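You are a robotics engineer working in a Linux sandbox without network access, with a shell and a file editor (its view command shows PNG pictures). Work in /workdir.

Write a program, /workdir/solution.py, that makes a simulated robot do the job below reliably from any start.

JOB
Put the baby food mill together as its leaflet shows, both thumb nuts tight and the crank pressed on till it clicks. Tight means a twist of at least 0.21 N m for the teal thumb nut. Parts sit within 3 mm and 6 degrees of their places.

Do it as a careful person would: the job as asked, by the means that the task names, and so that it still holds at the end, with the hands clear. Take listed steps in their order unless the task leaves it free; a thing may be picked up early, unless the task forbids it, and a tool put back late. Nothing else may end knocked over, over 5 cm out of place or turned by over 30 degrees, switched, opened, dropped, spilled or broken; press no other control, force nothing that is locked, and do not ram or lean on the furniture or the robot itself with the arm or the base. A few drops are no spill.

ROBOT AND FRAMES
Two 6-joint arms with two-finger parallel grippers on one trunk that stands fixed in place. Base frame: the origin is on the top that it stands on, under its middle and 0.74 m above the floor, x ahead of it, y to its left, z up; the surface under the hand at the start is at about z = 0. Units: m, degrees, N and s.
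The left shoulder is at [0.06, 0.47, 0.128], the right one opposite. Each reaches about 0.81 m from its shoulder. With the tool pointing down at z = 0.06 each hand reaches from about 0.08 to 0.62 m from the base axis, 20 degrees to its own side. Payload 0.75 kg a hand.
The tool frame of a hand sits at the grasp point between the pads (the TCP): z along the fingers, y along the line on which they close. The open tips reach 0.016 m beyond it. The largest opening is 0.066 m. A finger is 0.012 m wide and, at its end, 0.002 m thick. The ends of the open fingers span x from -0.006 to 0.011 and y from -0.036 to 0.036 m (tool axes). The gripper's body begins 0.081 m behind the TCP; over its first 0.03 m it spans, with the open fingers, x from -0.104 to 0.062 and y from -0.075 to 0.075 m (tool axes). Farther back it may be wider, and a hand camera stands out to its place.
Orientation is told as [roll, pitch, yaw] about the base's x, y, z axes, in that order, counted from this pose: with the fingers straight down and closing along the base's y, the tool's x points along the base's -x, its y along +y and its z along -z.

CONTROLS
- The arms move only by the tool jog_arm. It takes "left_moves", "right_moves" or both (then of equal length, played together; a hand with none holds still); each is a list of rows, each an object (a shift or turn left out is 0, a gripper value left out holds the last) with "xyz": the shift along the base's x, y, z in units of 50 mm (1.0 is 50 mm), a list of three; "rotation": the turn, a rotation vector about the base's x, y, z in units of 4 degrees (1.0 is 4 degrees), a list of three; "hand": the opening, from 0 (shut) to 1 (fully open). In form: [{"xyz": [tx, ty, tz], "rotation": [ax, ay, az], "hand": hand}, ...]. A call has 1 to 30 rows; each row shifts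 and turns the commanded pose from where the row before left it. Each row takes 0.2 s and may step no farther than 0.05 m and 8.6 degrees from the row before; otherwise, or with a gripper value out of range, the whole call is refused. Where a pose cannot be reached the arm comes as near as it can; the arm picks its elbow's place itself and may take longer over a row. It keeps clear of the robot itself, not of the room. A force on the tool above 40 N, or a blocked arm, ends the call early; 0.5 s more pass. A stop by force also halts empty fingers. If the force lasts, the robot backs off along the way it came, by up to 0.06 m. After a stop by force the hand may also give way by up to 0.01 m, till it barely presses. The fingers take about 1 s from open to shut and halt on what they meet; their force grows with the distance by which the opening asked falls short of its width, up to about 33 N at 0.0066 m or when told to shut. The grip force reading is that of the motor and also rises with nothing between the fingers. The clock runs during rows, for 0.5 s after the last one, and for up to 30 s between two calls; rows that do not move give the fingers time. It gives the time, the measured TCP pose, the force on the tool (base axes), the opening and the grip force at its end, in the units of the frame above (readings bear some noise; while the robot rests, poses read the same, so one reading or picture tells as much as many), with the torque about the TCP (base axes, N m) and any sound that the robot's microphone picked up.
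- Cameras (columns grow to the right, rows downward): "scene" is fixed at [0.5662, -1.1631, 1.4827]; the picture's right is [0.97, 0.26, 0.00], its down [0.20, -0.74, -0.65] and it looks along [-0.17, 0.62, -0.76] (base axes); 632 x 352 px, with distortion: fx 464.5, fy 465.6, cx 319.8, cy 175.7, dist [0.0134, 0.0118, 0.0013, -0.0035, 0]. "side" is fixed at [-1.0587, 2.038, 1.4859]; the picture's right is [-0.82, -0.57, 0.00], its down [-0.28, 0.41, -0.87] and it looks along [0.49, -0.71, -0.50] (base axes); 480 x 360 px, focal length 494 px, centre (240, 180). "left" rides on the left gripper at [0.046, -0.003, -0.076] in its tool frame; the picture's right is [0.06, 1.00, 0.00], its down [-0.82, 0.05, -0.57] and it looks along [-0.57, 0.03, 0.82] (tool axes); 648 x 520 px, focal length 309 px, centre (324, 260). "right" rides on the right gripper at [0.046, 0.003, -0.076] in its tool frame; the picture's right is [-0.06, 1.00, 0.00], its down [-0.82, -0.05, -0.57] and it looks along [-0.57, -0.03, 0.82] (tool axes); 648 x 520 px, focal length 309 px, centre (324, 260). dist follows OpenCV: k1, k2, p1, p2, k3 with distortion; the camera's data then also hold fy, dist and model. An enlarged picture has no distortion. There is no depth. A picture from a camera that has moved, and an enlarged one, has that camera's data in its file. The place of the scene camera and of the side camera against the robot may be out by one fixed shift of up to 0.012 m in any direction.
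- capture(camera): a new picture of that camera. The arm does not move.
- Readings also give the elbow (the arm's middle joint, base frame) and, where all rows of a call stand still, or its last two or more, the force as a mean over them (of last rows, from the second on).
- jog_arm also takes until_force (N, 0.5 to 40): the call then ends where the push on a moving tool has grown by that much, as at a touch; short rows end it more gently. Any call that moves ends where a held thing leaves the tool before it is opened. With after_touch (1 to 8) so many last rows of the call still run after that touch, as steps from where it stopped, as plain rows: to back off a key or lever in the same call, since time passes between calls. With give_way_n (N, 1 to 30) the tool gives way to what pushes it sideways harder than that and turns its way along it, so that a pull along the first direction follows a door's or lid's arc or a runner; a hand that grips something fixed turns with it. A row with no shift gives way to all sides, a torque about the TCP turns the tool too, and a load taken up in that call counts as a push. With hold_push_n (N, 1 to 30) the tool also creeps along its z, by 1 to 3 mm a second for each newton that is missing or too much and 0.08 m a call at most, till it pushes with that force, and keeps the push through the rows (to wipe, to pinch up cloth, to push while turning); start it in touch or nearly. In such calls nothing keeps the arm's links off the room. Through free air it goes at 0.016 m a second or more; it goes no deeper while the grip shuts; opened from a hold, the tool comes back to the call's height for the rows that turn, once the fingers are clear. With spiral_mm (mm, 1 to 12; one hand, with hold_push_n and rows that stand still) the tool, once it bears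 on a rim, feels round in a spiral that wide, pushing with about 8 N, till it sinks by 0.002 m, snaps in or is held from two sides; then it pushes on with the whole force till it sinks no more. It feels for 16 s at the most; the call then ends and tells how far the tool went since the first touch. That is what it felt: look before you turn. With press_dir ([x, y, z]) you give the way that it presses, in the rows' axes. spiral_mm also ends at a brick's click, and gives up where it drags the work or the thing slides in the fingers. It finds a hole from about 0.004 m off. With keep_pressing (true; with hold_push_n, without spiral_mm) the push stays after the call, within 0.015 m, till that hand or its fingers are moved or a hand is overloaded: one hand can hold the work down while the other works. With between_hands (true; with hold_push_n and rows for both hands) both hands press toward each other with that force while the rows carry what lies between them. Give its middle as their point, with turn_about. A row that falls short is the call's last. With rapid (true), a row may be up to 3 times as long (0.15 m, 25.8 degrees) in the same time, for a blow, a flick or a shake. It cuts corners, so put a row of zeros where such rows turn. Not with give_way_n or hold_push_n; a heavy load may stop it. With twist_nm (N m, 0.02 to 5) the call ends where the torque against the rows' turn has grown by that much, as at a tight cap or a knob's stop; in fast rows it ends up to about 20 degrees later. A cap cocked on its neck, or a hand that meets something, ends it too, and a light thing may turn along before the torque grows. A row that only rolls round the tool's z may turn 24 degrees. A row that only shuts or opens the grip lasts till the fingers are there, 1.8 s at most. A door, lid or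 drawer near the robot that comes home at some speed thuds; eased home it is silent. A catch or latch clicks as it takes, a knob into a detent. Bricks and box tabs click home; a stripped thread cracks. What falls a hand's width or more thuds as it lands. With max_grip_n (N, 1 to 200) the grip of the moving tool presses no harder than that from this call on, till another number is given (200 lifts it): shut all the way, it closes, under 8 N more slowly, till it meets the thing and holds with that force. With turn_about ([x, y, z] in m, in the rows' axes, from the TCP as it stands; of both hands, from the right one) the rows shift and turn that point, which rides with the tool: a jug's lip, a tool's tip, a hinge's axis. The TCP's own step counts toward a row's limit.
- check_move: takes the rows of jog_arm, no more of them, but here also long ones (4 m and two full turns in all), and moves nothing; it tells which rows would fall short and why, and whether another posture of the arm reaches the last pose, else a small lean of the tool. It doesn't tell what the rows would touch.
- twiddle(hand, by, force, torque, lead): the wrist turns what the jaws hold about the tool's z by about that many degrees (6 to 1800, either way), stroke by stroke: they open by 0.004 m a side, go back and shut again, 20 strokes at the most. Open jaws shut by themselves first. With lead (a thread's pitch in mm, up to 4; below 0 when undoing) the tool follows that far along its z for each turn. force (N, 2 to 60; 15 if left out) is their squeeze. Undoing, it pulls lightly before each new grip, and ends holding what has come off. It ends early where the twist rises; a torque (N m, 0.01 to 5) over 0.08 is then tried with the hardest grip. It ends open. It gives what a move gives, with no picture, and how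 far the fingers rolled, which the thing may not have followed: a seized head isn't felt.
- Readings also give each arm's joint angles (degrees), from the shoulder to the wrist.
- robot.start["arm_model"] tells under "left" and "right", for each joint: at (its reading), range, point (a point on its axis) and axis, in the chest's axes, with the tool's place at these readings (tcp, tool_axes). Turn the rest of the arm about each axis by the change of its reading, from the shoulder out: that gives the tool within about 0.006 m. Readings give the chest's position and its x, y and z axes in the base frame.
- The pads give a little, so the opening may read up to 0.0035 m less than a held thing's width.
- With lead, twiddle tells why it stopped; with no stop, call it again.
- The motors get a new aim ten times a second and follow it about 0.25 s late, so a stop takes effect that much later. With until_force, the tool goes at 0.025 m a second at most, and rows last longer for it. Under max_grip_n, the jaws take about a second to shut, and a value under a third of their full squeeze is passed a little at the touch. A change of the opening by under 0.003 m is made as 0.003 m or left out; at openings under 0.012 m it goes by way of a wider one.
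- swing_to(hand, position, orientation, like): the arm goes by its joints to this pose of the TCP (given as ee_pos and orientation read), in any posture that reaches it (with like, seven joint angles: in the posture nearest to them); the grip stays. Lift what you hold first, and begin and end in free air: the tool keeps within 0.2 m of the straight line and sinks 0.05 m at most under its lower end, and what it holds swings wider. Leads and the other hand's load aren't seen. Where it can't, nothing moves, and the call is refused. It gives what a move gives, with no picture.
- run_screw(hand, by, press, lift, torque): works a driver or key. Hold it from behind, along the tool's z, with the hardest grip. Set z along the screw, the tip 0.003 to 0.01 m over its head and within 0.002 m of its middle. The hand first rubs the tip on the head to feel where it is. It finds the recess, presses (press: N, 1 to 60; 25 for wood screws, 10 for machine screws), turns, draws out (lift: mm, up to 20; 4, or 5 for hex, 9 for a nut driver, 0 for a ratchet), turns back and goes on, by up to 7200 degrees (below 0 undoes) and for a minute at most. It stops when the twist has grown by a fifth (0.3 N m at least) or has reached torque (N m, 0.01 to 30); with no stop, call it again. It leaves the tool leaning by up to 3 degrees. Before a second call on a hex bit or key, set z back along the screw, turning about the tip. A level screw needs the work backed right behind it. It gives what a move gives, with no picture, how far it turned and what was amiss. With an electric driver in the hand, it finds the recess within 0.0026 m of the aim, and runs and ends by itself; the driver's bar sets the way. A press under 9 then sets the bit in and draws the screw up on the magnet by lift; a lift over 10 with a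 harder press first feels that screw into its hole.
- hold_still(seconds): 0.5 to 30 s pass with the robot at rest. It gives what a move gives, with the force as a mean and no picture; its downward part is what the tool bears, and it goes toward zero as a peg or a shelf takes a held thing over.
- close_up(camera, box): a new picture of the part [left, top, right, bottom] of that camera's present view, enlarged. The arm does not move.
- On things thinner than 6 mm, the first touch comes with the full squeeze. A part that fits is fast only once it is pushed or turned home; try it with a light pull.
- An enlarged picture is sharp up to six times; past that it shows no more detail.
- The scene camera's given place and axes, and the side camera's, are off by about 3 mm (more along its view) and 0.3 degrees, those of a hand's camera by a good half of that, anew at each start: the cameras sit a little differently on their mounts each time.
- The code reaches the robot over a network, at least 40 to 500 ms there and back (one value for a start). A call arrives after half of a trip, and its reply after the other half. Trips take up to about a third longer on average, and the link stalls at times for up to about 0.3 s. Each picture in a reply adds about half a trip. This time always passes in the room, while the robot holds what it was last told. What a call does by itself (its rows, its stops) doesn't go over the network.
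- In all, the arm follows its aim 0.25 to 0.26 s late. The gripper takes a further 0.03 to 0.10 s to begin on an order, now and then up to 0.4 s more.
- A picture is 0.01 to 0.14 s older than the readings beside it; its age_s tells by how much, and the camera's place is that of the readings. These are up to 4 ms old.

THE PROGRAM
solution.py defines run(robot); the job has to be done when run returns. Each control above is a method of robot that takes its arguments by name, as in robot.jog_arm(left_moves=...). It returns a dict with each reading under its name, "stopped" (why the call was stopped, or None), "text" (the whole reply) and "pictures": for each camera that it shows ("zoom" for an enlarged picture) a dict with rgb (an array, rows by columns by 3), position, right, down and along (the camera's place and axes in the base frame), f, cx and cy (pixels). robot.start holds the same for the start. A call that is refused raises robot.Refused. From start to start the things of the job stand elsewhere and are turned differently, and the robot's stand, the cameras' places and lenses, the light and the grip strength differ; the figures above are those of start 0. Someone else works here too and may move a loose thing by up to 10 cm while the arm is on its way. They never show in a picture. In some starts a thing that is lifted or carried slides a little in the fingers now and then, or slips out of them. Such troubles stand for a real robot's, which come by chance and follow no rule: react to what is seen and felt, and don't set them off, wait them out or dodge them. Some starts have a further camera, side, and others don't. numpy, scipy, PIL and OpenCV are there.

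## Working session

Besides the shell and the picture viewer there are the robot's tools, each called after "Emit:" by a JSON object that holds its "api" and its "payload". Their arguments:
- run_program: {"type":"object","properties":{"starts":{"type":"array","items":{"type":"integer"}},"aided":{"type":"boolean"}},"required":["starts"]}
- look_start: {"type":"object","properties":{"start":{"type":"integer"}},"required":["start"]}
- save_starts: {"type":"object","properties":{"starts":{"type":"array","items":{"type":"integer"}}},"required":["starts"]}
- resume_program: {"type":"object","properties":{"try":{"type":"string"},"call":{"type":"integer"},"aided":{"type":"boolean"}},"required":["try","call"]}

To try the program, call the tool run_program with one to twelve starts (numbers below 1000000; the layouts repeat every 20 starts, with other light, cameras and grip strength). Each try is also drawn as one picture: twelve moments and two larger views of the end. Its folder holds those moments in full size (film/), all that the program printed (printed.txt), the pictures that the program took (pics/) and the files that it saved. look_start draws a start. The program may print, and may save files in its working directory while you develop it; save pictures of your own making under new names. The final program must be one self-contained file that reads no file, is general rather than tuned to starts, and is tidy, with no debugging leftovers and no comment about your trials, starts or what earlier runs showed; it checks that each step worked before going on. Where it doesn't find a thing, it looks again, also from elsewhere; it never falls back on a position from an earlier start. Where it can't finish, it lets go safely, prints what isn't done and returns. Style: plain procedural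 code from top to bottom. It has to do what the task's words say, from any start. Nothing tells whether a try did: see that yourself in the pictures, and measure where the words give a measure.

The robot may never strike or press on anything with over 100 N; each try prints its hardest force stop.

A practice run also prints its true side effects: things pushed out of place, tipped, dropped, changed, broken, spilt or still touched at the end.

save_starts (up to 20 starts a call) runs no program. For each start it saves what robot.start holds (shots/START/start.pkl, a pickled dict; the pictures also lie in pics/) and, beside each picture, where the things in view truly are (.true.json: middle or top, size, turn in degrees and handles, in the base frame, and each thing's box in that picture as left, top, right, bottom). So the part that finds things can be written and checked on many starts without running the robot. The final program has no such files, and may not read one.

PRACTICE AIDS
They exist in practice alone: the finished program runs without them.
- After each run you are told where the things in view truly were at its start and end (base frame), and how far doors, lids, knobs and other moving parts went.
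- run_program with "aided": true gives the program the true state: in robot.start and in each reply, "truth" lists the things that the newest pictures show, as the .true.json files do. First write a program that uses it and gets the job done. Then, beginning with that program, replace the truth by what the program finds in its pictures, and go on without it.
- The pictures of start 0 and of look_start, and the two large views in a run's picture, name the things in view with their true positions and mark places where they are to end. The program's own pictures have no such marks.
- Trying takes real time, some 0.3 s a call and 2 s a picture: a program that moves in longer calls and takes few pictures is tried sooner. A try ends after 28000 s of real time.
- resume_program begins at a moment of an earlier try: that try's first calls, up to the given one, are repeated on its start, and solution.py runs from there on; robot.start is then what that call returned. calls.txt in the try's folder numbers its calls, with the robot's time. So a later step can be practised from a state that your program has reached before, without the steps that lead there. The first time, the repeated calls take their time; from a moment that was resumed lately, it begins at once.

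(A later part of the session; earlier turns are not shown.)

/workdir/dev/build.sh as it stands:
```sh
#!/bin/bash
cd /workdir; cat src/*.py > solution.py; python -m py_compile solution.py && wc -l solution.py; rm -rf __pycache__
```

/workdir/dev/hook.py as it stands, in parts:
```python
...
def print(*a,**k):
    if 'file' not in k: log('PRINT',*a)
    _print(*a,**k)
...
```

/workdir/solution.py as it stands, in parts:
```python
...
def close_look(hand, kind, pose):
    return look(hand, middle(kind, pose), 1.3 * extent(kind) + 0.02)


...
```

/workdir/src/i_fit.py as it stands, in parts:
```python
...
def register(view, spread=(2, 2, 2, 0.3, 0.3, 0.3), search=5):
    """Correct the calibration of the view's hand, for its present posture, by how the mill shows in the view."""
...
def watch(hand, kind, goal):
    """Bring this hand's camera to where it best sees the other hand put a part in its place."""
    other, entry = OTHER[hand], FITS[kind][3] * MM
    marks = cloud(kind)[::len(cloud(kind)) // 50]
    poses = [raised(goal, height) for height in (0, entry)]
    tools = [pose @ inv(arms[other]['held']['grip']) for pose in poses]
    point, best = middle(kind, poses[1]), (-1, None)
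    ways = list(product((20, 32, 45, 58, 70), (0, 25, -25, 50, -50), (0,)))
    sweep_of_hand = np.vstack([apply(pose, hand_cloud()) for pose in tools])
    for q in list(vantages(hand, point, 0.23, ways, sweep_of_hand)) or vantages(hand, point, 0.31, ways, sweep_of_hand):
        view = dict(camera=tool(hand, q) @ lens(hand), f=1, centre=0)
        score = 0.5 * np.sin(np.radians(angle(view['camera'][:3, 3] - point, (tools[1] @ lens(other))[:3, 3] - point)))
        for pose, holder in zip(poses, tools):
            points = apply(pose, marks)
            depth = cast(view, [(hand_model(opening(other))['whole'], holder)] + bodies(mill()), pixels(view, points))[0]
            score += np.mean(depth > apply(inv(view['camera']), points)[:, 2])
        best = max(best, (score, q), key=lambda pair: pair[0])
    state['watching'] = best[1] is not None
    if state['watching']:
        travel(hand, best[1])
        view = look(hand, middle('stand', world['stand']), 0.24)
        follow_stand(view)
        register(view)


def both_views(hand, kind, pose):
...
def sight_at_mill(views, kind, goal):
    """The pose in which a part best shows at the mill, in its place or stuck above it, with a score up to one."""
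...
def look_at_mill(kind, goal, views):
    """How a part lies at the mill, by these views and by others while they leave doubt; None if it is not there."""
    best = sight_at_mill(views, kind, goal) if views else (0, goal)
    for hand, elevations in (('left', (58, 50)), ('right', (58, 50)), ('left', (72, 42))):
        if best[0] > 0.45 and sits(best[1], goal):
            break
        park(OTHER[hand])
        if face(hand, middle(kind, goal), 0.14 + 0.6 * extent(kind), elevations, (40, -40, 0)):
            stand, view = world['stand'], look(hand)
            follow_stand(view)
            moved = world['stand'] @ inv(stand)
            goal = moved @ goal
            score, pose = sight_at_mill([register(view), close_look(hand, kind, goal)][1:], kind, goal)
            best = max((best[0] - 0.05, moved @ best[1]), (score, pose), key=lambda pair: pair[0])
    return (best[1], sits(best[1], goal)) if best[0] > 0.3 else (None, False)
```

```bash
cd /workdir; python - <<'E'
import re
p='src/i_fit.py'; s=open(p).read()
a="""            score, pose = sight_at_mill([register(view), close_look(hand, kind, goal)][1:], kind, goal)
"""
b="""            register(view)
            score, pose = sight_at_mill([close_look(hand, kind, goal)], kind, goal)
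"""
assert a in s; open(p,'w').write(s.replace(a,b))
p='src/a_geom.py'; s=open(p).read()
head='''"""Put the baby food mill together.

Both arms are first calibrated on the stand, by fitting its model to the pictures of the hand cameras. Each part is then
found, taken, lined up over its place as both cameras see it, lowered and checked. The thumb nuts are screwed down while
the other hand holds the stand, and the crank is pressed on until it clicks.
"""
'''
if not s.startswith('"""'): open(p,'w').write(head+s)
E
dev/build.sh; python - <<'E'
import ast,re
s=open('/workdir/solution.py').read(); t=ast.parse(s)
names=[n.name for n in t.body if isinstance(n,(ast.FunctionDef,ast.ClassDef))]
for n in t.body:
    if isinstance(n,ast.Assign):
        for x in n.targets:
            if isinstance(x,ast.Name): names.append(x.id)
print([n for n in names if len(re.findall(r'\b'+n+r'\b',s))<2])
print('open(' in s, max(map(len,s.splitlines())))
E
cp solution.py dev/final_v1.py
```

```text
1930 solution.py
[]
False 152
```

Emit:
{"api": "run_program", "payload": {"starts": [120,121,122,123,124,125,126,127,128,129]}}

```text
start 120: the program ran to its end; ended at 923 s after 609 calls; force stops 0; side effects: none; picture: runs/066_start120/film.png
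truly, at the start (base frame, m): food mill stand middle [0.295, 0.07, 0.077], turned -90.0 degrees; green catch cup middle [0.27, 0.27, 0.028], turned -90.0 degrees; orange mill hopper middle [0.385, 0.325, 0.033], turned -90.0 degrees; sieve disc middle [0.342, -0.337, 0.009], turned 27.0 degrees; yellow mill paddle middle [0.407, -0.293, 0.042], turned -91.0 degrees; green spacer sleeve middle [0.343, -0.248, 0.016], turned 99.0 degrees; cream mill bridge middle [0.26, -0.185, 0.01], turned -90.0 degrees; teal thumb nut middle [0.33, -0.185, 0.012], turned -90.0 degrees; teal thumb nut middle [0.08, -0.212, 0.008], turned -130.0 degrees; red mill crank middle [0.227, 0.437, 0.017], turned 125.0 degrees; paddle tray middle [0.335, -0.185, 0.01], turned -90.0 degrees; food mill leaflet middle [0.599, 0.223, 0.133], turned -88.0 degrees; hopper tray middle [0.335, 0.325, 0.01], turned -90.0 degrees
truly, at the end (base frame, m): food mill stand middle [0.292, 0.069, 0.077], turned -90.0 degrees; green catch cup middle [0.293, 0.067, 0.042], turned -90.0 degrees; orange mill hopper middle [0.292, 0.069, 0.1], turned -90.0 degrees; sieve disc middle [0.293, 0.069, 0.087], turned 57.0 degrees; yellow mill paddle middle [0.293, 0.069, 0.121], turned -89.0 degrees; green spacer sleeve middle [0.293, 0.069, 0.115], turned 129.0 degrees; cream mill bridge middle [0.293, 0.068, 0.135], turned -90.0 degrees; teal thumb nut middle [0.292, -0.003, 0.149], turned -94.0 degrees; teal thumb nut middle [0.293, 0.141, 0.149], turned -136.0 degrees; red mill crank middle [0.307, 0.077, 0.167], turned 31.0 degrees; hopper tray middle [0.335, 0.325, 0.01], turned -90.0 degrees; paddle tray middle [0.335, -0.185, 0.01], turned -90.0 degrees; food mill leaflet middle [0.599, 0.223, 0.133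], turned -88.0 degrees
The mill is put together.

start 121: the program ran to its end; ended at 1725 s after 901 calls; force stops 0; side effects: none; picture: runs/066_start121/film.png
truly, at the start (base frame, m): food mill stand middle [0.295, 0.02, 0.077], turned -90.0 degrees; green catch cup middle [0.277, 0.432, 0.024], turned -123.0 degrees; orange mill hopper middle [0.385, 0.275, 0.033], turned -90.0 degrees; sieve disc middle [0.367, -0.259, 0.013], turned -88.0 degrees; yellow mill paddle middle [0.413, -0.385, 0.038], turned -96.0 degrees; green spacer sleeve middle [0.396, -0.325, 0.016], turned -18.0 degrees; cream mill bridge middle [0.26, -0.235, 0.01], turned -90.0 degrees; teal thumb nut middle [0.321, -0.37, 0.008], turned 167.0 degrees; red mill crank middle [0.22, 0.31, 0.017], turned -161.0 degrees; paddle tray middle [0.335, -0.235, 0.01], turned -90.0 degrees; food mill leaflet middle [0.588, 0.139, 0.133], turned -88.0 degrees; hopper tray middle [0.335, 0.275, 0.01], turned -90.0 degrees
truly, at the end (base frame, m): food mill stand middle [0.295, 0.021, 0.077], turned -89.0 degrees; green catch cup middle [0.295, 0.02, 0.042], turned -171.0 degrees; orange mill hopper middle [0.295, 0.021, 0.101], turned -90.0 degrees; sieve disc middle [0.296, 0.021, 0.088], turned -52.0 degrees; yellow mill paddle middle [0.296, 0.021, 0.121], turned -90.0 degrees; green spacer sleeve middle [0.296, 0.022, 0.115], turned -17.0 degrees; cream mill bridge middle [0.295, 0.021, 0.135], turned -90.0 degrees; teal thumb nut middle [0.29, -0.01, 0.149], turned 118.0 degrees; teal thumb nut middle [0.295, -0.051, 0.149], turned 86.0 degrees; red mill crank middle [0.22, 0.31, 0.017], turned -161.0 degrees; hopper tray middle [0.335, 0.275, 0.01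], turned -90.0 degrees; paddle tray middle [0.335, -0.235, 0.01], turned -90.0 degrees; food mill leaflet middle [0.588, 0.139, 0.133], turned -88.0 degrees
The nut does not sit in its place.
Trying again: the nut is not where it was.
Trying again: the nut does not go into its place.
Trying again: the nut is nowhere to be seen.
Trying again: the nut is nowhere to be seen.
Trying again: the nut is nowhere to be seen.
Trying again: the nut is nowhere to be seen.
Trying again: the nut is nowhere to be seen.
Trying again: the nut is nowhere to be seen.
Trying again: the nut is nowhere to be seen.
Trying again: the nut is nowhere to be seen.
Trying again: the nut is nowhere to be seen.
Giving up: the nut could not be put in its place. Not done: nut, crank.

start 122: the program ran to its end; ended at 1160 s after 638 calls; force stops 0; side effects: none; picture: runs/066_start122/film.png
truly, at the start (base frame, m): food mill stand middle [0.245, 0.02, 0.077], turned -90.0 degrees; green catch cup middle [0.22, 0.22, 0.028], turned -90.0 degrees; orange mill hopper middle [0.367, 0.338, 0.033], turned -85.0 degrees; sieve disc middle [0.358, -0.204, 0.013], turned 136.0 degrees; yellow mill paddle middle [0.434, -0.373, 0.038], turned -102.0 degrees; green spacer sleeve middle [0.311, -0.348, 0.017], turned 45.0 degrees; cream mill bridge middle [0.21, -0.235, 0.01], turned -90.0 degrees; teal thumb nut middle [0.073, -0.293, 0.008], turned 34.0 degrees; teal thumb nut middle [0.261, -0.315, 0.012], turned 169.0 degrees; red mill crank middle [0.21, 0.38, 0.017], turned 91.0 degrees; paddle tray middle [0.285, -0.235, 0.01], turned -90.0 degrees; food mill leaflet middle [0.547, 0.174, 0.133], turned -89.0 degrees; hopper tray middle [0.285, 0.275, 0.01], turned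 -90.0 degrees
truly, at the end (base frame, m): food mill stand middle [0.244, 0.021, 0.077], turned -90.0 degrees; green catch cup middle [0.244, 0.02, 0.042], turned -95.0 degrees; orange mill hopper middle [0.245, 0.021, 0.1], turned -90.0 degrees; sieve disc middle [0.245, 0.02, 0.087], turned 124.0 degrees; yellow mill paddle middle [0.245, 0.02, 0.121], turned -90.0 degrees; green spacer sleeve middle [0.245, 0.02, 0.115], turned -42.0 degrees; cream mill bridge middle [0.245, 0.021, 0.135], turned -90.0 degrees; teal thumb nut middle [0.244, 0.093, 0.149], turned 4.0 degrees; teal thumb nut middle [0.244, -0.051, 0.149], turned 162.0 degrees; red mill crank middle [0.259, 0.013, 0.167], turned -27.0 degrees; hopper tray middle [0.282, 0.284, 0.01], turned -90.0 degrees; paddle tray middle [0.285, -0.237, 0.01], turned -90.0 degrees; food mill leaflet middle [0.547, 0.174, 0.133], turned -89.0 degrees
Trying again: the right hand was stopped on its way.
The sieve does not sit in its place.
The mill is put together.

start 123: the program ran to its end; ended at 1013 s after 644 calls; force stops 0; side effects: none; picture: runs/066_start123/film.png
truly, at the start (base frame, m): food mill stand middle [0.295, 0.07, 0.077], turned -90.0 degrees; green catch cup middle [0.27, 0.27, 0.028], turned -90.0 degrees; orange mill hopper middle [0.385, 0.325, 0.033], turned -90.0 degrees; sieve disc middle [0.405, -0.13, 0.013], turned -90.0 degrees; yellow mill paddle middle [0.47, -0.299, 0.038], turned 45.0 degrees; green spacer sleeve middle [0.223, -0.13, 0.016], turned -89.0 degrees; cream mill bridge middle [0.311, -0.261, 0.01], turned -18.0 degrees; teal thumb nut middle [0.301, -0.188, 0.012], turned -113.0 degrees; teal thumb nut middle [0.302, -0.358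, 0.008], turned 135.0 degrees; red mill crank middle [0.253, 0.365, 0.014], turned 88.0 degrees; paddle tray middle [0.335, -0.185, 0.01], turned -90.0 degrees; food mill leaflet middle [0.599, 0.181, 0.133], turned -93.0 degrees; hopper tray middle [0.335, 0.325, 0.01], turned -90.0 degrees
truly, at the end (base frame, m): food mill stand middle [0.295, 0.071, 0.077], turned -91.0 degrees; green catch cup middle [0.296, 0.07, 0.042], turned -92.0 degrees; orange mill hopper middle [0.295, 0.07, 0.1], turned -91.0 degrees; sieve disc middle [0.295, 0.069, 0.087], turned -98.0 degrees; yellow mill paddle middle [0.295, 0.069, 0.121], turned 89.0 degrees; green spacer sleeve middle [0.295, 0.07, 0.115], turned 166.0 degrees; cream mill bridge middle [0.295, 0.07, 0.135], turned 88.0 degrees; teal thumb nut middle [0.294, -0.001, 0.149], turned -134.0 degrees; teal thumb nut middle [0.297, 0.143, 0.149], turned 176.0 degrees; red mill crank middle [0.31, 0.076, 0.167], turned 25.0 degrees; hopper tray middle [0.335, 0.325, 0.01], turned -90.0 degrees; paddle tray middle [0.335, -0.185, 0.01], turned -90.0 degrees; food mill leaflet middle [0.599, 0.181, 0.133], turned -93.0 degrees
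Trying again: the hopper is not where it was.
The mill is put together.

start 124: the program ran to its end; ended at 941 s after 582 calls; force stops 0; side effects: none; picture: runs/066_start124/film.png
truly, at the start (base frame, m): food mill stand middle [0.295, 0.07, 0.077], turned -90.0 degrees; green catch cup middle [0.277, 0.479, 0.024], turned -114.0 degrees; orange mill hopper middle [0.385, 0.325, 0.033], turned -90.0 degrees; sieve disc middle [0.405, -0.13, 0.013], turned -90.0 degrees; yellow mill paddle middle [0.462, -0.348, 0.038], turned -69.0 degrees; green spacer sleeve middle [0.372, -0.243, 0.016], turned -74.0 degrees; cream mill bridge middle [0.26, -0.185, 0.01], turned -90.0 degrees; teal thumb nut middle [0.33, -0.185, 0.012], turned -90.0 degrees; teal thumb nut middle [0.302, -0.33, 0.008], turned 118.0 degrees; red mill crank middle [0.23, 0.371, 0.014], turned -72.0 degrees; paddle tray middle [0.335, -0.185, 0.01], turned -90.0 degrees; food mill leaflet middle [0.608, 0.195, 0.133], turned -91.0 degrees; hopper tray middle [0.335, 0.325, 0.01], turned -90.0 degrees
truly, at the end (base frame, m): food mill stand middle [0.295, 0.068, 0.077], turned -91.0 degrees; green catch cup middle [0.295, 0.067, 0.042], turned -164.0 degrees; orange mill hopper middle [0.295, 0.069, 0.1], turned -91.0 degrees; sieve disc middle [0.295, 0.069, 0.087], turned -96.0 degrees; yellow mill paddle middle [0.295, 0.069, 0.121], turned -92.0 degrees; green spacer sleeve middle [0.295, 0.069, 0.115], turned -48.0 degrees; cream mill bridge middle [0.295, 0.069, 0.135], turned -91.0 degrees; teal thumb nut middle [0.293, -0.004, 0.149], turned -85.0 degrees; teal thumb nut middle [0.296, 0.14, 0.149], turned 148.0 degrees; red mill crank middle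 [0.306, 0.058, 0.167], turned -44.0 degrees; hopper tray middle [0.335, 0.325, 0.01], turned -90.0 degrees; paddle tray middle [0.335, -0.185, 0.01], turned -90.0 degrees; food mill leaflet middle [0.608, 0.195, 0.133], turned -91.0 degrees
The mill is put together.

start 125: the program ran to its end; ended at 920 s after 598 calls; force stops 0; side effects: none; picture: runs/066_start125/film.png
truly, at the start (base frame, m): food mill stand middle [0.295, 0.02, 0.077], turned -90.0 degrees; green catch cup middle [0.27, 0.22, 0.028], turned -90.0 degrees; orange mill hopper middle [0.385, 0.275, 0.033], turned -90.0 degrees; sieve disc middle [0.405, -0.195, 0.013], turned -90.0 degrees; yellow mill paddle middle [0.454, -0.33, 0.042], turned 79.0 degrees; green spacer sleeve middle [0.307, -0.212, 0.016], turned -160.0 degrees; cream mill bridge middle [0.26, -0.251, 0.01], turned -90.0 degrees; teal thumb nut middle [0.33, -0.25, 0.012], turned -90.0 degrees; teal thumb nut middle [0.326, -0.334, 0.012], turned -75.0 degrees; red mill crank middle [0.291, 0.325, 0.014], turned 137.0 degrees; paddle tray middle [0.335, -0.251, 0.01], turned -90.0 degrees; hopper tray middle [0.335, 0.275, 0.01], turned -90.0 degrees; food mill leaflet middle [0.587, 0.136, 0.133], turned -92.0 degrees
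truly, at the end (base frame, m): food mill stand middle [0.295, 0.021, 0.077], turned -90.0 degrees; green catch cup middle [0.296, 0.02, 0.042], turned -105.0 degrees; orange mill hopper middle [0.295, 0.021, 0.1], turned -91.0 degrees; sieve disc middle [0.295, 0.02, 0.087], turned -57.0 degrees; yellow mill paddle middle [0.295, 0.02, 0.121], turned 90.0 degrees; green spacer sleeve middle [0.295, 0.02, 0.115], turned -133.0 degrees; cream mill bridge middle [0.295, 0.02, 0.135], turned -90.0 degrees; teal thumb nut middle [0.294, -0.051, 0.149], turned -86.0 degrees; teal thumb nut middle [0.295, 0.093, 0.149], turned -54.0 degrees; red mill crank middle [0.311, 0.023, 0.167], turned 12.0 degrees; hopper tray middle [0.335, 0.275, 0.01], turned -90.0 degrees; paddle tray middle [0.335, -0.251, 0.01], turned -90.0 degrees; food mill leaflet middle [0.587, 0.136, 0.133], turned -92.0 degrees
The mill is put together.

start 126: the program ran to its end; ended at 1045 s after 587 calls; force stops 0; side effects: none; picture: runs/066_start126/film.png
truly, at the start (base frame, m): food mill stand middle [0.295, 0.07, 0.077], turned -90.0 degrees; green catch cup middle [0.27, 0.27, 0.028], turned -90.0 degrees; orange mill hopper middle [0.385, 0.325, 0.033], turned -90.0 degrees; sieve disc middle [0.421, -0.125, 0.013], turned 30.0 degrees; yellow mill paddle middle [0.428, -0.293, 0.042], turned -126.0 degrees; green spacer sleeve middle [0.33, -0.125, 0.016], turned -90.0 degrees; cream mill bridge middle [0.26, -0.185, 0.01], turned -90.0 degrees; teal thumb nut middle [0.33, -0.185, 0.012], turned -90.0 degrees; teal thumb nut middle [0.33, -0.245, 0.012], turned -90.0 degrees; red mill crank middle [0.216, 0.479, 0.01], turned 4.0 degrees; paddle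 tray middle [0.335, -0.185, 0.01], turned -90.0 degrees; food mill leaflet middle [0.588, 0.181, 0.133], turned -91.0 degrees; hopper tray middle [0.335, 0.325, 0.01], turned -90.0 degrees
truly, at the end (base frame, m): food mill stand middle [0.296, 0.073, 0.077], turned -90.0 degrees; green catch cup middle [0.296, 0.072, 0.042], turned -95.0 degrees; orange mill hopper middle [0.296, 0.073, 0.1], turned -90.0 degrees; sieve disc middle [0.297, 0.073, 0.087], turned 39.0 degrees; yellow mill paddle middle [0.297, 0.073, 0.121], turned -90.0 degrees; green spacer sleeve middle [0.297, 0.073, 0.115], turned -90.0 degrees; cream mill bridge middle [0.296, 0.072, 0.135], turned -90.0 degrees; teal thumb nut middle [0.295, 0.001, 0.149], turned -34.0 degrees; teal thumb nut middle [0.296, 0.145, 0.149], turned -31.0 degrees; red mill crank middle [0.311, 0.065, 0.167], turned -29.0 degrees; hopper tray middle [0.335, 0.325, 0.01], turned -90.0 degrees; paddle tray middle [0.335, -0.185, 0.01], turned -90.0 degrees; food mill leaflet middle [0.588, 0.181, 0.133], turned -91.0 degrees
Trying again: the cup is not where it was.
The mill is put together.

start 127: the program ran to its end; ended at 1041 s after 576 calls; force stops 0; side effects: none; picture: runs/066_start127/film.png
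truly, at the start (base frame, m): food mill stand middle [0.245, 0.02, 0.077], turned -90.0 degrees; green catch cup middle [0.22, 0.22, 0.028], turned -90.0 degrees; orange mill hopper middle [0.335, 0.275, 0.033], turned -90.0 degrees; sieve disc middle [0.355, -0.18, 0.013], turned -90.0 degrees; yellow mill paddle middle [0.382, -0.314, 0.042], turned -119.0 degrees; green spacer sleeve middle [0.317, -0.289, 0.016], turned 135.0 degrees; cream mill bridge middle [0.21, -0.235, 0.01], turned -90.0 degrees; teal thumb nut middle [0.28, -0.235, 0.012], turned -90.0 degrees; teal thumb nut middle [0.262, -0.315, 0.012], turned -44.0 degrees; red mill crank middle [0.181, 0.348, 0.014], turned -87.0 degrees; paddle tray middle [0.285, -0.235, 0.01], turned -90.0 degrees; food mill leaflet middle [0.543, 0.17, 0.133], turned -87.0 degrees; hopper tray middle [0.285, 0.275, 0.01], turned -90.0 degrees
truly, at the end (base frame, m): food mill stand middle [0.246, 0.022, 0.077], turned -90.0 degrees; green catch cup middle [0.247, 0.021, 0.042], turned -90.0 degrees; orange mill hopper middle [0.246, 0.023, 0.1], turned -90.0 degrees; sieve disc middle [0.247, 0.023, 0.087], turned -103.0 degrees; yellow mill paddle middle [0.247, 0.022, 0.121], turned -90.0 degrees; green spacer sleeve middle [0.247, 0.023, 0.115], turned 165.0 degrees; cream mill bridge middle [0.247, 0.023, 0.135], turned -90.0 degrees; teal thumb nut middle [0.246, -0.05, 0.149], turned -95.0 degrees; teal thumb nut middle [0.246, 0.094, 0.149], turned 0.0 degrees; red mill crank middle [0.261, 0.015, 0.167], turned -28.0 degrees; hopper tray middle [0.286, 0.279, 0.01], turned -90.0 degrees; paddle tray middle [0.285, -0.235, 0.01], turned -90.0 degrees; food mill leaflet middle [0.543, 0.17, 0.133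], turned -87.0 degrees
The mill is put together.

start 128: the program ran to its end; ended at 892 s after 593 calls; force stops 0; side effects: none; picture: runs/066_start128/film.png
truly, at the start (base frame, m): food mill stand middle [0.295, 0.07, 0.077], turned -90.0 degrees; green catch cup middle [0.27, 0.27, 0.028], turned -90.0 degrees; orange mill hopper middle [0.385, 0.325, 0.033], turned -90.0 degrees; sieve disc middle [0.388, -0.128, 0.013], turned -171.0 degrees; yellow mill paddle middle [0.435, -0.216, 0.042], turned 125.0 degrees; green spacer sleeve middle [0.391, -0.328, 0.012], turned -159.0 degrees; cream mill bridge middle [0.26, -0.185, 0.01], turned -90.0 degrees; teal thumb nut middle [0.237, -0.331, 0.008], turned -180.0 degrees; teal thumb nut middle [0.128, -0.195, 0.008], turned 37.0 degrees; red mill crank middle [0.221, 0.449, 0.015], turned -42.0 degrees; paddle tray middle [0.335, -0.185, 0.01], turned -90.0 degrees; hopper tray middle [0.335, 0.325, 0.01], turned -90.0 degrees; food mill leaflet middle [0.59, 0.243, 0.133], turned -94.0 degrees
truly, at the end (base frame, m): food mill stand middle [0.294, 0.07, 0.077], turned -91.0 degrees; green catch cup middle [0.294, 0.068, 0.042], turned -91.0 degrees; orange mill hopper middle [0.294, 0.071, 0.1], turned -91.0 degrees; sieve disc middle [0.295, 0.071, 0.087], turned -159.0 degrees; yellow mill paddle middle [0.295, 0.071, 0.121], turned 89.0 degrees; green spacer sleeve middle [0.296, 0.071, 0.115], turned 5.0 degrees; cream mill bridge middle [0.295, 0.071, 0.135], turned -91.0 degrees; teal thumb nut middle [0.293, -0.002, 0.149], turned -140.0 degrees; teal thumb nut middle [0.295, 0.142, 0.149], turned 33.0 degrees; red mill crank middle [0.31, 0.066, 0.167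], turned -19.0 degrees; hopper tray middle [0.335, 0.325, 0.01], turned -90.0 degrees; paddle tray middle [0.335, -0.185, 0.01], turned -90.0 degrees; food mill leaflet middle [0.59, 0.243, 0.133], turned -94.0 degrees
The mill is put together.

start 129: the program ran to its end; ended at 1171 s after 601 calls; force stops 0; side effects: none; picture: runs/066_start129/film.png
truly, at the start (base frame, m): food mill stand middle [0.295, 0.07, 0.077], turned -90.0 degrees; green catch cup middle [0.27, 0.27, 0.028], turned -90.0 degrees; orange mill hopper middle [0.385, 0.325, 0.033], turned -90.0 degrees; sieve disc middle [0.405, -0.13, 0.013], turned -90.0 degrees; yellow mill paddle middle [0.407, -0.321, 0.009], turned 80.0 degrees; green spacer sleeve middle [0.433, -0.274, 0.016], turned -55.0 degrees; cream mill bridge middle [0.26, -0.185, 0.01], turned -90.0 degrees; teal thumb nut middle [0.33, -0.185, 0.012], turned -90.0 degrees; teal thumb nut middle [0.301, -0.339, 0.008], turned -59.0 degrees; red mill crank middle [0.279, 0.444, 0.016], turned -107.0 degrees; paddle tray middle [0.335, -0.185, 0.01], turned -90.0 degrees; food mill leaflet middle [0.577, 0.18, 0.133], turned -90.0 degrees; hopper tray middle [0.335, 0.325, 0.01], turned -90.0 degrees
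truly, at the end (base frame, m): food mill stand middle [0.295, 0.069, 0.077], turned -91.0 degrees; green catch cup middle [0.296, 0.068, 0.042], turned -136.0 degrees; orange mill hopper middle [0.296, 0.069, 0.1], turned -91.0 degrees; sieve disc middle [0.297, 0.069, 0.087], turned -97.0 degrees; yellow mill paddle middle [0.296, 0.069, 0.121], turned 132.0 degrees; green spacer sleeve middle [0.297, 0.07, 0.115], turned 98.0 degrees; cream mill bridge middle [0.296, 0.069, 0.135], turned -91.0 degrees; teal thumb nut middle [0.294, -0.003, 0.149], turned -143.0 degrees; teal thumb nut middle [0.296, 0.141, 0.149], turned -38.0 degrees; red mill crank middle [0.31, 0.077, 0.167], turned 32.0 degrees; hopper tray middle [0.335, 0.325, 0.01], turned -90.0 degrees; paddle tray middle [0.335, -0.185, 0.01], turned -90.0 degrees; food mill leaflet middle [0.577, 0.18, 0.133], turned -90.0 degrees
Trying again: the cup is not where it was.
The mill is put together.
```

```bash
cd /workdir; ls runs/066_start121 runs/066_start121/film; ls runs/066_start121/pics | wc -l; grep -n -i -E "thud|stopped|left the|snap" runs/066_start121/calls.txt | cut -c1-250 | head -20; head -3 runs/066_start121/calls.txt | cut -c1-300; cat dev/hook.py
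```

```text
runs/066_start121:
calls.txt
film
film.png
pics
printed.txt
solution.py

runs/066_start121/film:
00_0s.png
01_51s.png
02_97s.png
03_160s.png
04_256s.png
05_397s.png
06_611s.png
07_756s.png
08_939s.png
09_1160s.png
10_1428s.png
11_1725s.png
702
1 1.4 s swing_to
2 2.5 s swing_to
3 5.4 s jog_arm
# development wrapper: loads the sources and records views
import pickle,glob,os,time
for _f in sorted(glob.glob('/workdir/src/*.py')): exec(compile(open(_f).read(),_f,'exec'))
np.set_printoptions(precision=2,suppress=True,linewidth=170)
def deg(s): return np.r_[s[:3]*1000,np.degrees(s[3:])]
LOG=[]; _n=[0,0]
def log(*a):
    with open('log.txt','a') as f: print(f"[c{_n[1]} v{_n[0]} t{time.process_time():.0f}]",*a,file=f)
_call=call
def call(control,**k):
    r=_call(control,**k); _n[1]+=1
    if control in('capture','close_up'): state['pic']=list(r['pictures'].values())[0]
    else:
        extra=[l for l in r['text'].split('\n') if l and not l.startswith(('left_','right_','clock','chest','head pan')) and 'allow a turn' not in l]
        if extra: log(control,*extra)
    return r
_look=look
def look(hand,*a,**k):
    v=_look(hand,*a,**k); _n[0]+=1; v['n']=_n[0]; v['rgb']=state['pic']['rgb']
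    pickle.dump(dict(pic=state['pic'],extra={k:v[k] for k in('hand','q','tool','camera','n')},world=world,arms=arms,reply={k:x for k,x in state['reply'].items() if k!='pictures'}),open(f'v{_n[0]:03d}.pkl','wb'))
    return v
def _wrap(name,show):
    f=globals()[name]
    def g(*a,**k):
        try: r=f(*a,**k)
        except Trouble as e:
            if not getattr(e,'seen',0): log('!!',name,e); e.seen=1
            raise
        try: s=show(r,*a,**k)
        except Exception as e: s=('SHOWFAIL',repr(e))
        if s is not None: log(name,*s)
        return r
    globals()[name]=g
def _rel(p): return deg(step_of(inv(world['stand'])@p)).round(1)
_glide=glide
_wrap('glide',lambda r,h,*a,**k:(h[0],deg(r).round(1),'F',np.round(state['reply'][h+'_wrist_force'])))
_wrap('grip',lambda r,h,w,*a:(h[0],w,'->',state['reply'][h+'_grip_width']*1000,state['reply'][h+'_grasp_force']))
_wrap('inspect',lambda r,t:(t['kind'],r,round(t['score'],2),(middle(t['kind'],t['pose'])*1000).round(),'up',t['pose'][2,:3]))
_wrap('sharpen',lambda r,h,t:(round(state['share'],2),(middle(t['kind'],t['pose'])*1000).round(1),t['pose'][2,:3]))
_wrap('plan_for',lambda r,t,*a,**k:(t['kind'],'DETOUR' if r[1] else 'direct',r[0] and (r[0]['hand'],round(float(r[0]['cost']),1),'w',r[0]['width'],r[0]['spread'],'tilt',round(angle(r[0]['grasp'][:3,2],-UP)),(apply(r[0]['grasp'],(PAD*MM,0,TIP*MM))*1000).round(1).tolist())))
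_fit=fit
def fit(*a,**k):
    r=_fit(*a,**k); state['share']=float(r[1]); state['move']=r[0]; return r
_see=see_load
def see_load(h,v,**k):
    g=arms[h]['held']['grip']; pads=frame((PAD*MM,0,(TIP-4)*MM)); r=_see(h,v,**k)
    log('load',round(state['share'],2),'slid',deg(step_of(inv(pads)@arms[h]['held']['grip']@inv(g)@pads)).round(1),'at',_rel(r)); return r
_wrap('see_load',lambda *a,**k:None)
_wrap('register',lambda r,v,*a:None if state['share']>0.5 and np.abs(apply(state['move'],world['stand'][:3,3])-world['stand'][:3,3]).max()<0.0008 else (v['hand'][0],round(state['share'],2),deg(step_of(inv(raised(world['stand'],0.08))@state['move']@raised(world['stand'],0.08))).round(1)))
for _k in('travel','pick','insert','find','carry_to','watch'): _wrap(_k,lambda *a,**k:None)
_drive=drive
def drive(h,path,learn=0.3):
    q0=joints(h); tr=arms[h]['trim'].copy(); r=_drive(h,path,learn)
    with open('drive.txt','a') as f: print(int(h=='right'),learn,*q0,*path[max(-4,-len(path))],*path[-1],*joints(h),*tr,file=f)
    return r
def mark(name):
    """a checkpoint for resume_program"""
    log('MARK',name); pickle.dump(dict(world=world,arms=arms,n=_n[1],name=name),open(f'mark_{name}.pkl','wb'))
def restore(robot,run,name):
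    d=pickle.load(open(glob.glob(f'/workdir/runs/{run}*')[0]+f'/mark_{name}.pkl','rb')); world.update(d['world']); arms.update(d['arms']); state.update(robot=robot,reply=robot.start,watching=True,heard=''); _n[1]=d['n']
_wrap('nut_height',lambda r,*a:(round(r*1000,1),round(state['share'],2)))
_wrap('roll',lambda r,h,d,*a,**k:None if d<0 or d==6 else (round(d,1),r,np.degrees(joints(h)[5]).round(1),state['reply'][h+'_wrist_torque'][2],_rel(tool(h))[:3],state['reply'][h+'_grip_width']))
def restore_view(robot,run,n,calls):
    d=pickle.load(open(glob.glob(f'/workdir/runs/{run}*')[0]+f'/v{n:03d}.pkl','rb')); world.update(d['world']); arms.update(d['arms']); state.update(robot=robot,reply=robot.start,watching=True,heard=''); _n[1]=calls
_wrap('sight_at_mill',lambda r,v,k,g:(k,len(v),round(r[0],2),'share',round(state['share'],2),_rel(r[1]),sits(r[1],g)))
_put=put_on
def put_on(kind,x):
    mark(kind+('2' if x<0 else '')); return _put(kind,x)
_wrap('tighten',lambda r,h,*a:(r,twist(h)))
_print=print
def print(*a,**k):
    if 'file' not in k: log('PRINT',*a)
    _print(*a,**k)
def resume(robot,run,name):
    restore(robot,run,name); state['watching']=False
    names=[k+('2' if x<0 else '') for k,x in STEPS]
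    globals()['set_up']=lambda r:None; globals()['prepare']=lambda:None; del STEPS[:names.index(name)]
_run=run
def run(robot):
    import traceback
    try: _run(robot)
    except Exception as e:
        log('PRINT CRASH',repr(e),traceback.format_exc()); raise SystemExit('CRASH '+repr(e))
```

View /workdir/runs/066_start121/film.png

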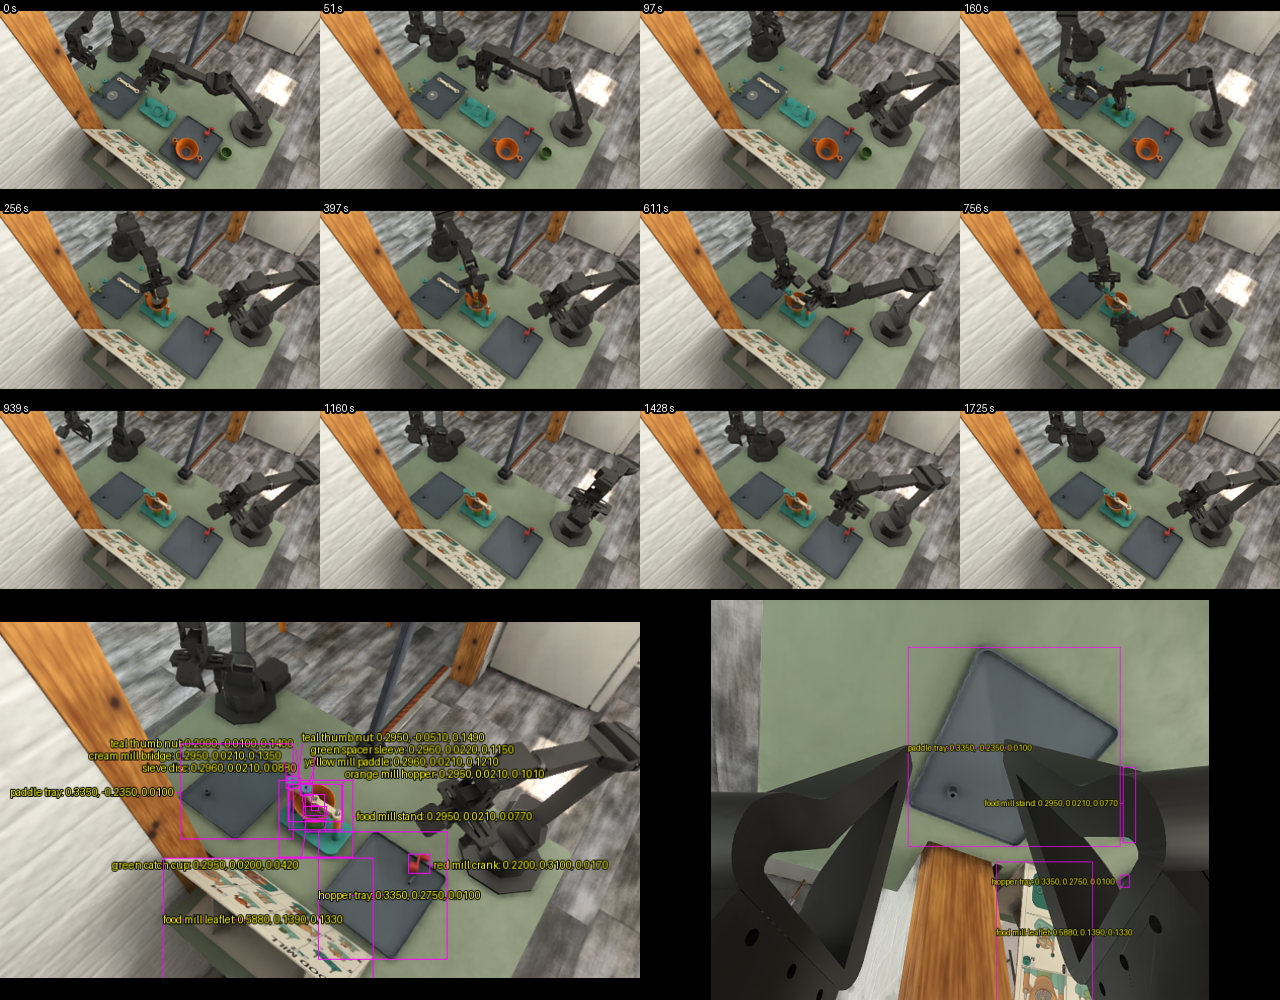

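```bash
cd /workdir/runs/066_start121; awk '$2>560 && $2<900' calls.txt | awk '{printf "%s:%s:%s  ", $1,int($2),substr($4,1,3)} END{print ""}' | cut -c1-5000; ls pics | sed -n '1,12p'; ls pics | grep png | wc -l
```

```text
310:560:clo  311:562:jog  312:563:jog  313:564:jog  314:565:jog  315:567:jog  316:569:jog  317:569:cap  318:574:jog  319:574:cap  320:580:jog  321:580:cap  322:581:cap  323:581:clo  324:583:jog  325:584:cap  326:585:clo  327:587:jog  328:587:cap  329:588:clo  330:590:jog  331:591:jog  332:592:jog  333:593:jog  334:594:cap  335:594:clo  336:596:jog  337:597:jog  338:598:jog  339:599:jog  340:600:cap  341:600:clo  342:603:jog  343:604:jog  344:605:jog  345:606:jog  346:607:jog  347:608:cap  348:608:clo  349:611:jog  350:612:jog  351:613:jog  352:614:jog  353:615:jog  354:616:cap  355:616:clo  356:619:jog  357:620:jog  358:621:jog  359:622:jog  360:622:cap  361:623:clo  362:625:jog  363:627:jog  364:628:jog  365:629:jog  366:629:cap  367:630:clo  368:633:jog  369:634:jog  370:635:jog  371:636:jog  372:636:cap  373:637:clo  374:639:jog  375:640:jog  376:641:jog  377:642:jog  378:644:jog  379:644:cap  380:644:clo  381:647:jog  382:648:jog  383:649:jog  384:650:jog  385:650:cap  386:651:clo  387:654:jog  388:655:jog  389:656:jog  390:657:jog  391:658:jog  392:659:swi  393:665:jog  394:665:cap  395:667:jog  396:668:jog  397:669:jog  398:670:jog  399:672:jog  400:673:jog  401:674:jog  402:676:jog  403:681:jog  404:683:jog  405:683:clo  406:685:jog  407:687:jog  408:687:clo  409:689:jog  410:689:clo  411:691:jog  412:692:jog  413:693:jog  414:695:jog  415:697:jog  416:697:cap  417:701:jog  418:702:cap  419:707:jog  420:707:cap  421:708:cap  422:709:clo  423:710:jog  424:711:jog  425:712:jog  426:714:jog  427:714:cap  428:715:clo  429:716:jog  430:718:jog  431:718:cap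  432:719:clo  433:721:jog  434:722:jog  435:723:cap  436:723:clo  437:729:jog  438:730:jog  439:733:jog  440:733:cap  441:735:jog  442:737:jog  443:741:jog  444:742:cap  445:744:jog  446:744:cap  447:746:jog  448:747:jog  449:749:jog  450:750:jog  451:750:cap  452:753:jog  453:755:jog  454:756:jog  455:757:jog  456:759:jog  457:763:jog  458:764:jog  459:764:cap  460:769:jog  461:770:jog  462:771:jog  463:773:jog  464:777:jog  465:779:jog  466:779:cap  467:783:jog  468:784:jog  469:786:jog  470:788:jog  471:792:jog  472:793:jog  473:793:cap  474:797:jog  475:799:jog  476:800:jog  477:802:jog  478:807:jog  479:808:jog  480:808:cap  481:812:jog  482:814:jog  483:815:jog  484:817:jog  485:821:jog  486:823:jog  487:823:cap  488:827:jog  489:829:jog  490:830:jog  491:832:jog  492:836:jog  493:837:jog  494:838:cap  495:842:jog  496:843:jog  497:844:jog  498:846:jog  499:850:jog  500:852:jog  501:852:cap  502:856:jog  503:857:jog  504:859:jog  505:861:jog  506:863:jog  507:864:jog  508:865:swi  509:866:jog  510:868:jog  511:869:jog  512:870:jog  513:871:jog  514:873:jog  515:874:jog  516:876:jog  517:878:jog  518:879:jog  519:880:jog  520:882:jog  521:884:jog  522:886:jog  523:891:jog  524:895:jog  525:896:cap  526:899:jog  527:899:cap  
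000_left.json
000_left.png
000_right.json
000_right.png
000_scene.json
000_scene.png
000_side.json
000_side.png
008_right.json
008_right.png
010_right.json
010_right.png
351
```

```bash
cd /workdir/runs/066_start121; cat > /workdir/dev/mont.py <<'E'
import sys,glob,os
from PIL import Image,ImageDraw
run,a,b=sys.argv[1],int(sys.argv[2]),int(sys.argv[3]); cols=int(sys.argv[4]) if len(sys.argv)>4 else 6
fs=[f for f in sorted(glob.glob(f'/workdir/runs/{run}/pics/*.png')) if a<=int(os.path.basename(f).split('_')[0])<=b]
w=1800//cols; h=w*4//5
M=Image.new('RGB',(w*cols,h*((len(fs)+cols-1)//cols)))
for i,f in enumerate(fs):
    im=Image.open(f).convert('RGB').resize((w,h)); ImageDraw.Draw(im).text((3,3),os.path.basename(f)[:-4],fill=(255,255,0)); M.paste(im,(i%cols*w,i//cols*h))
M.save('/tmp/m.png'); print(len(fs))
E
ls pics/*.png | sed 's/pics.//;s/.png//' | awk -F_ '$1>250 && $1<450' | tr '\n' ' '; python /workdir/dev/mont.py 066_start121 275 348 7
```

```text
252_right 253_zoom 256_right 257_zoom 261_zoom 264_right 266_right 270_right 273_right 275_zoom 276_right 277_zoom 280_right 281_zoom 287_right 288_zoom 292_right 293_zoom 296_zoom 299_zoom 301_zoom 307_right 309_right 311_left 312_right 313_zoom 318_right 319_zoom 326_right 327_zoom 330_right 331_zoom 334_left 335_zoom 339_right 340_zoom 343_left 344_zoom 348_zoom 351_zoom 354_zoom 356_zoom 363_right 365_right 368_left 369_right 370_zoom 372_right 373_zoom 375_right 376_zoom 381_right 382_zoom 387_right 388_zoom 394_right 395_zoom 402_right 403_zoom 408_right 409_zoom 414_right 415_zoom 420_right 421_zoom 428_right 429_zoom 434_right 435_zoom 443_right 30
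```

View /tmp/m.png

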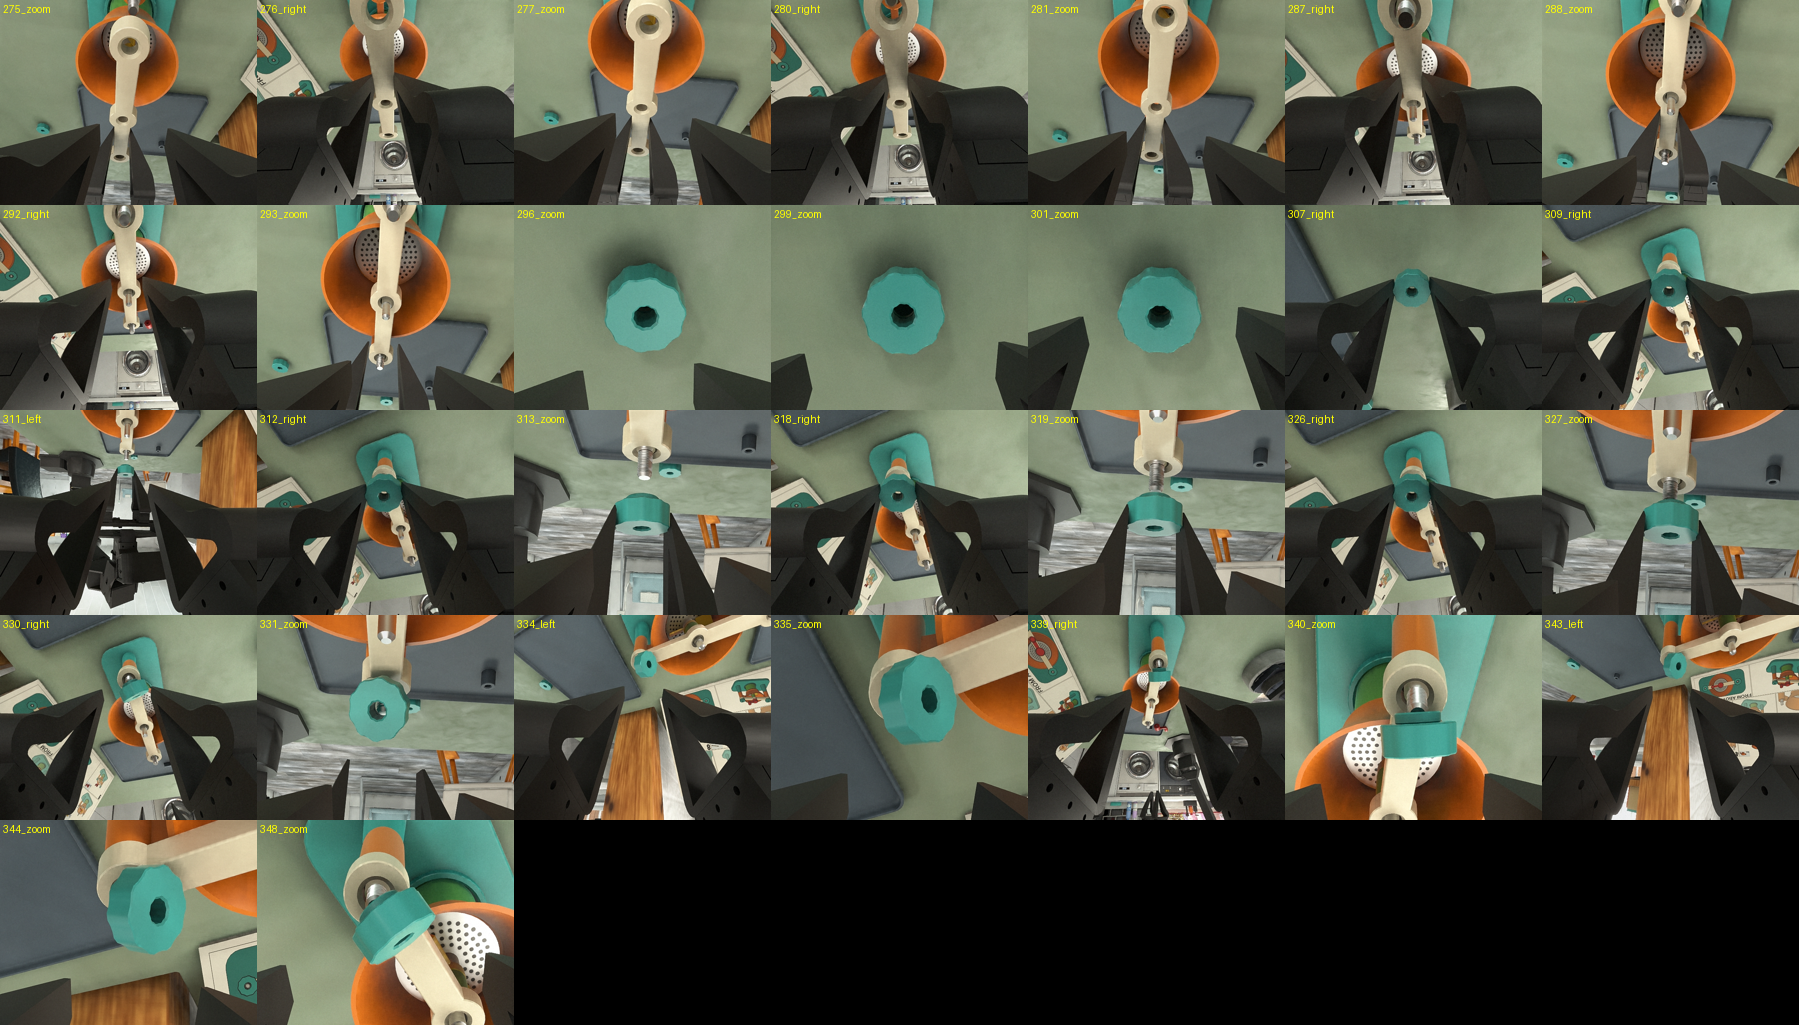

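```bash
cd /workdir/runs/066_start121; python - <<'E'
from PIL import Image,ImageDraw
names=['313_zoom','319_zoom','327_zoom','331_zoom','326_right','330_right','351_zoom','354_zoom','356_zoom','363_right','365_right','368_left']
M=Image.new('RGB',(1800,1080))
for i,n in enumerate(names):
    im=Image.open(f'pics/{n}.png').convert('RGB').resize((450,360)); ImageDraw.Draw(im).text((3,3),n,fill=(255,255,0)); M.paste(im,(i%4*450,i//4*360))
M.save('/tmp/m.png')
E
sed -n '236,300p' calls.txt | awk '{printf "%s:%s:%s  ", $1,int($2),substr($4,1,3)} END{print ""}'
```

```text
236:428:clo  237:430:jog  238:431:jog  239:432:cap  240:432:clo  241:435:jog  242:436:jog  243:438:jog  244:439:jog  245:441:jog  246:441:cap  247:442:clo  248:443:jog  249:445:jog  250:446:cap  251:446:clo  252:451:jog  253:455:jog  254:455:clo  255:458:jog  256:459:jog  257:460:clo  258:462:jog  259:463:clo  260:465:jog  261:466:jog  262:467:jog  263:469:jog  264:469:cap  265:475:jog  266:475:cap  267:480:jog  268:481:cap  269:481:cap  270:482:clo  271:484:jog  272:485:jog  273:486:jog  274:487:jog  275:488:cap  276:488:clo  277:490:jog  278:492:jog  279:493:jog  280:494:jog  281:495:jog  282:495:cap  283:496:clo  284:498:jog  285:500:jog  286:501:cap  287:501:clo  288:506:jog  289:511:jog  290:511:cap  291:512:clo  292:517:jog  293:521:jog  294:522:cap  295:522:clo  296:527:jog  297:532:jog  298:532:cap  299:533:clo  300:538:jog  
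```

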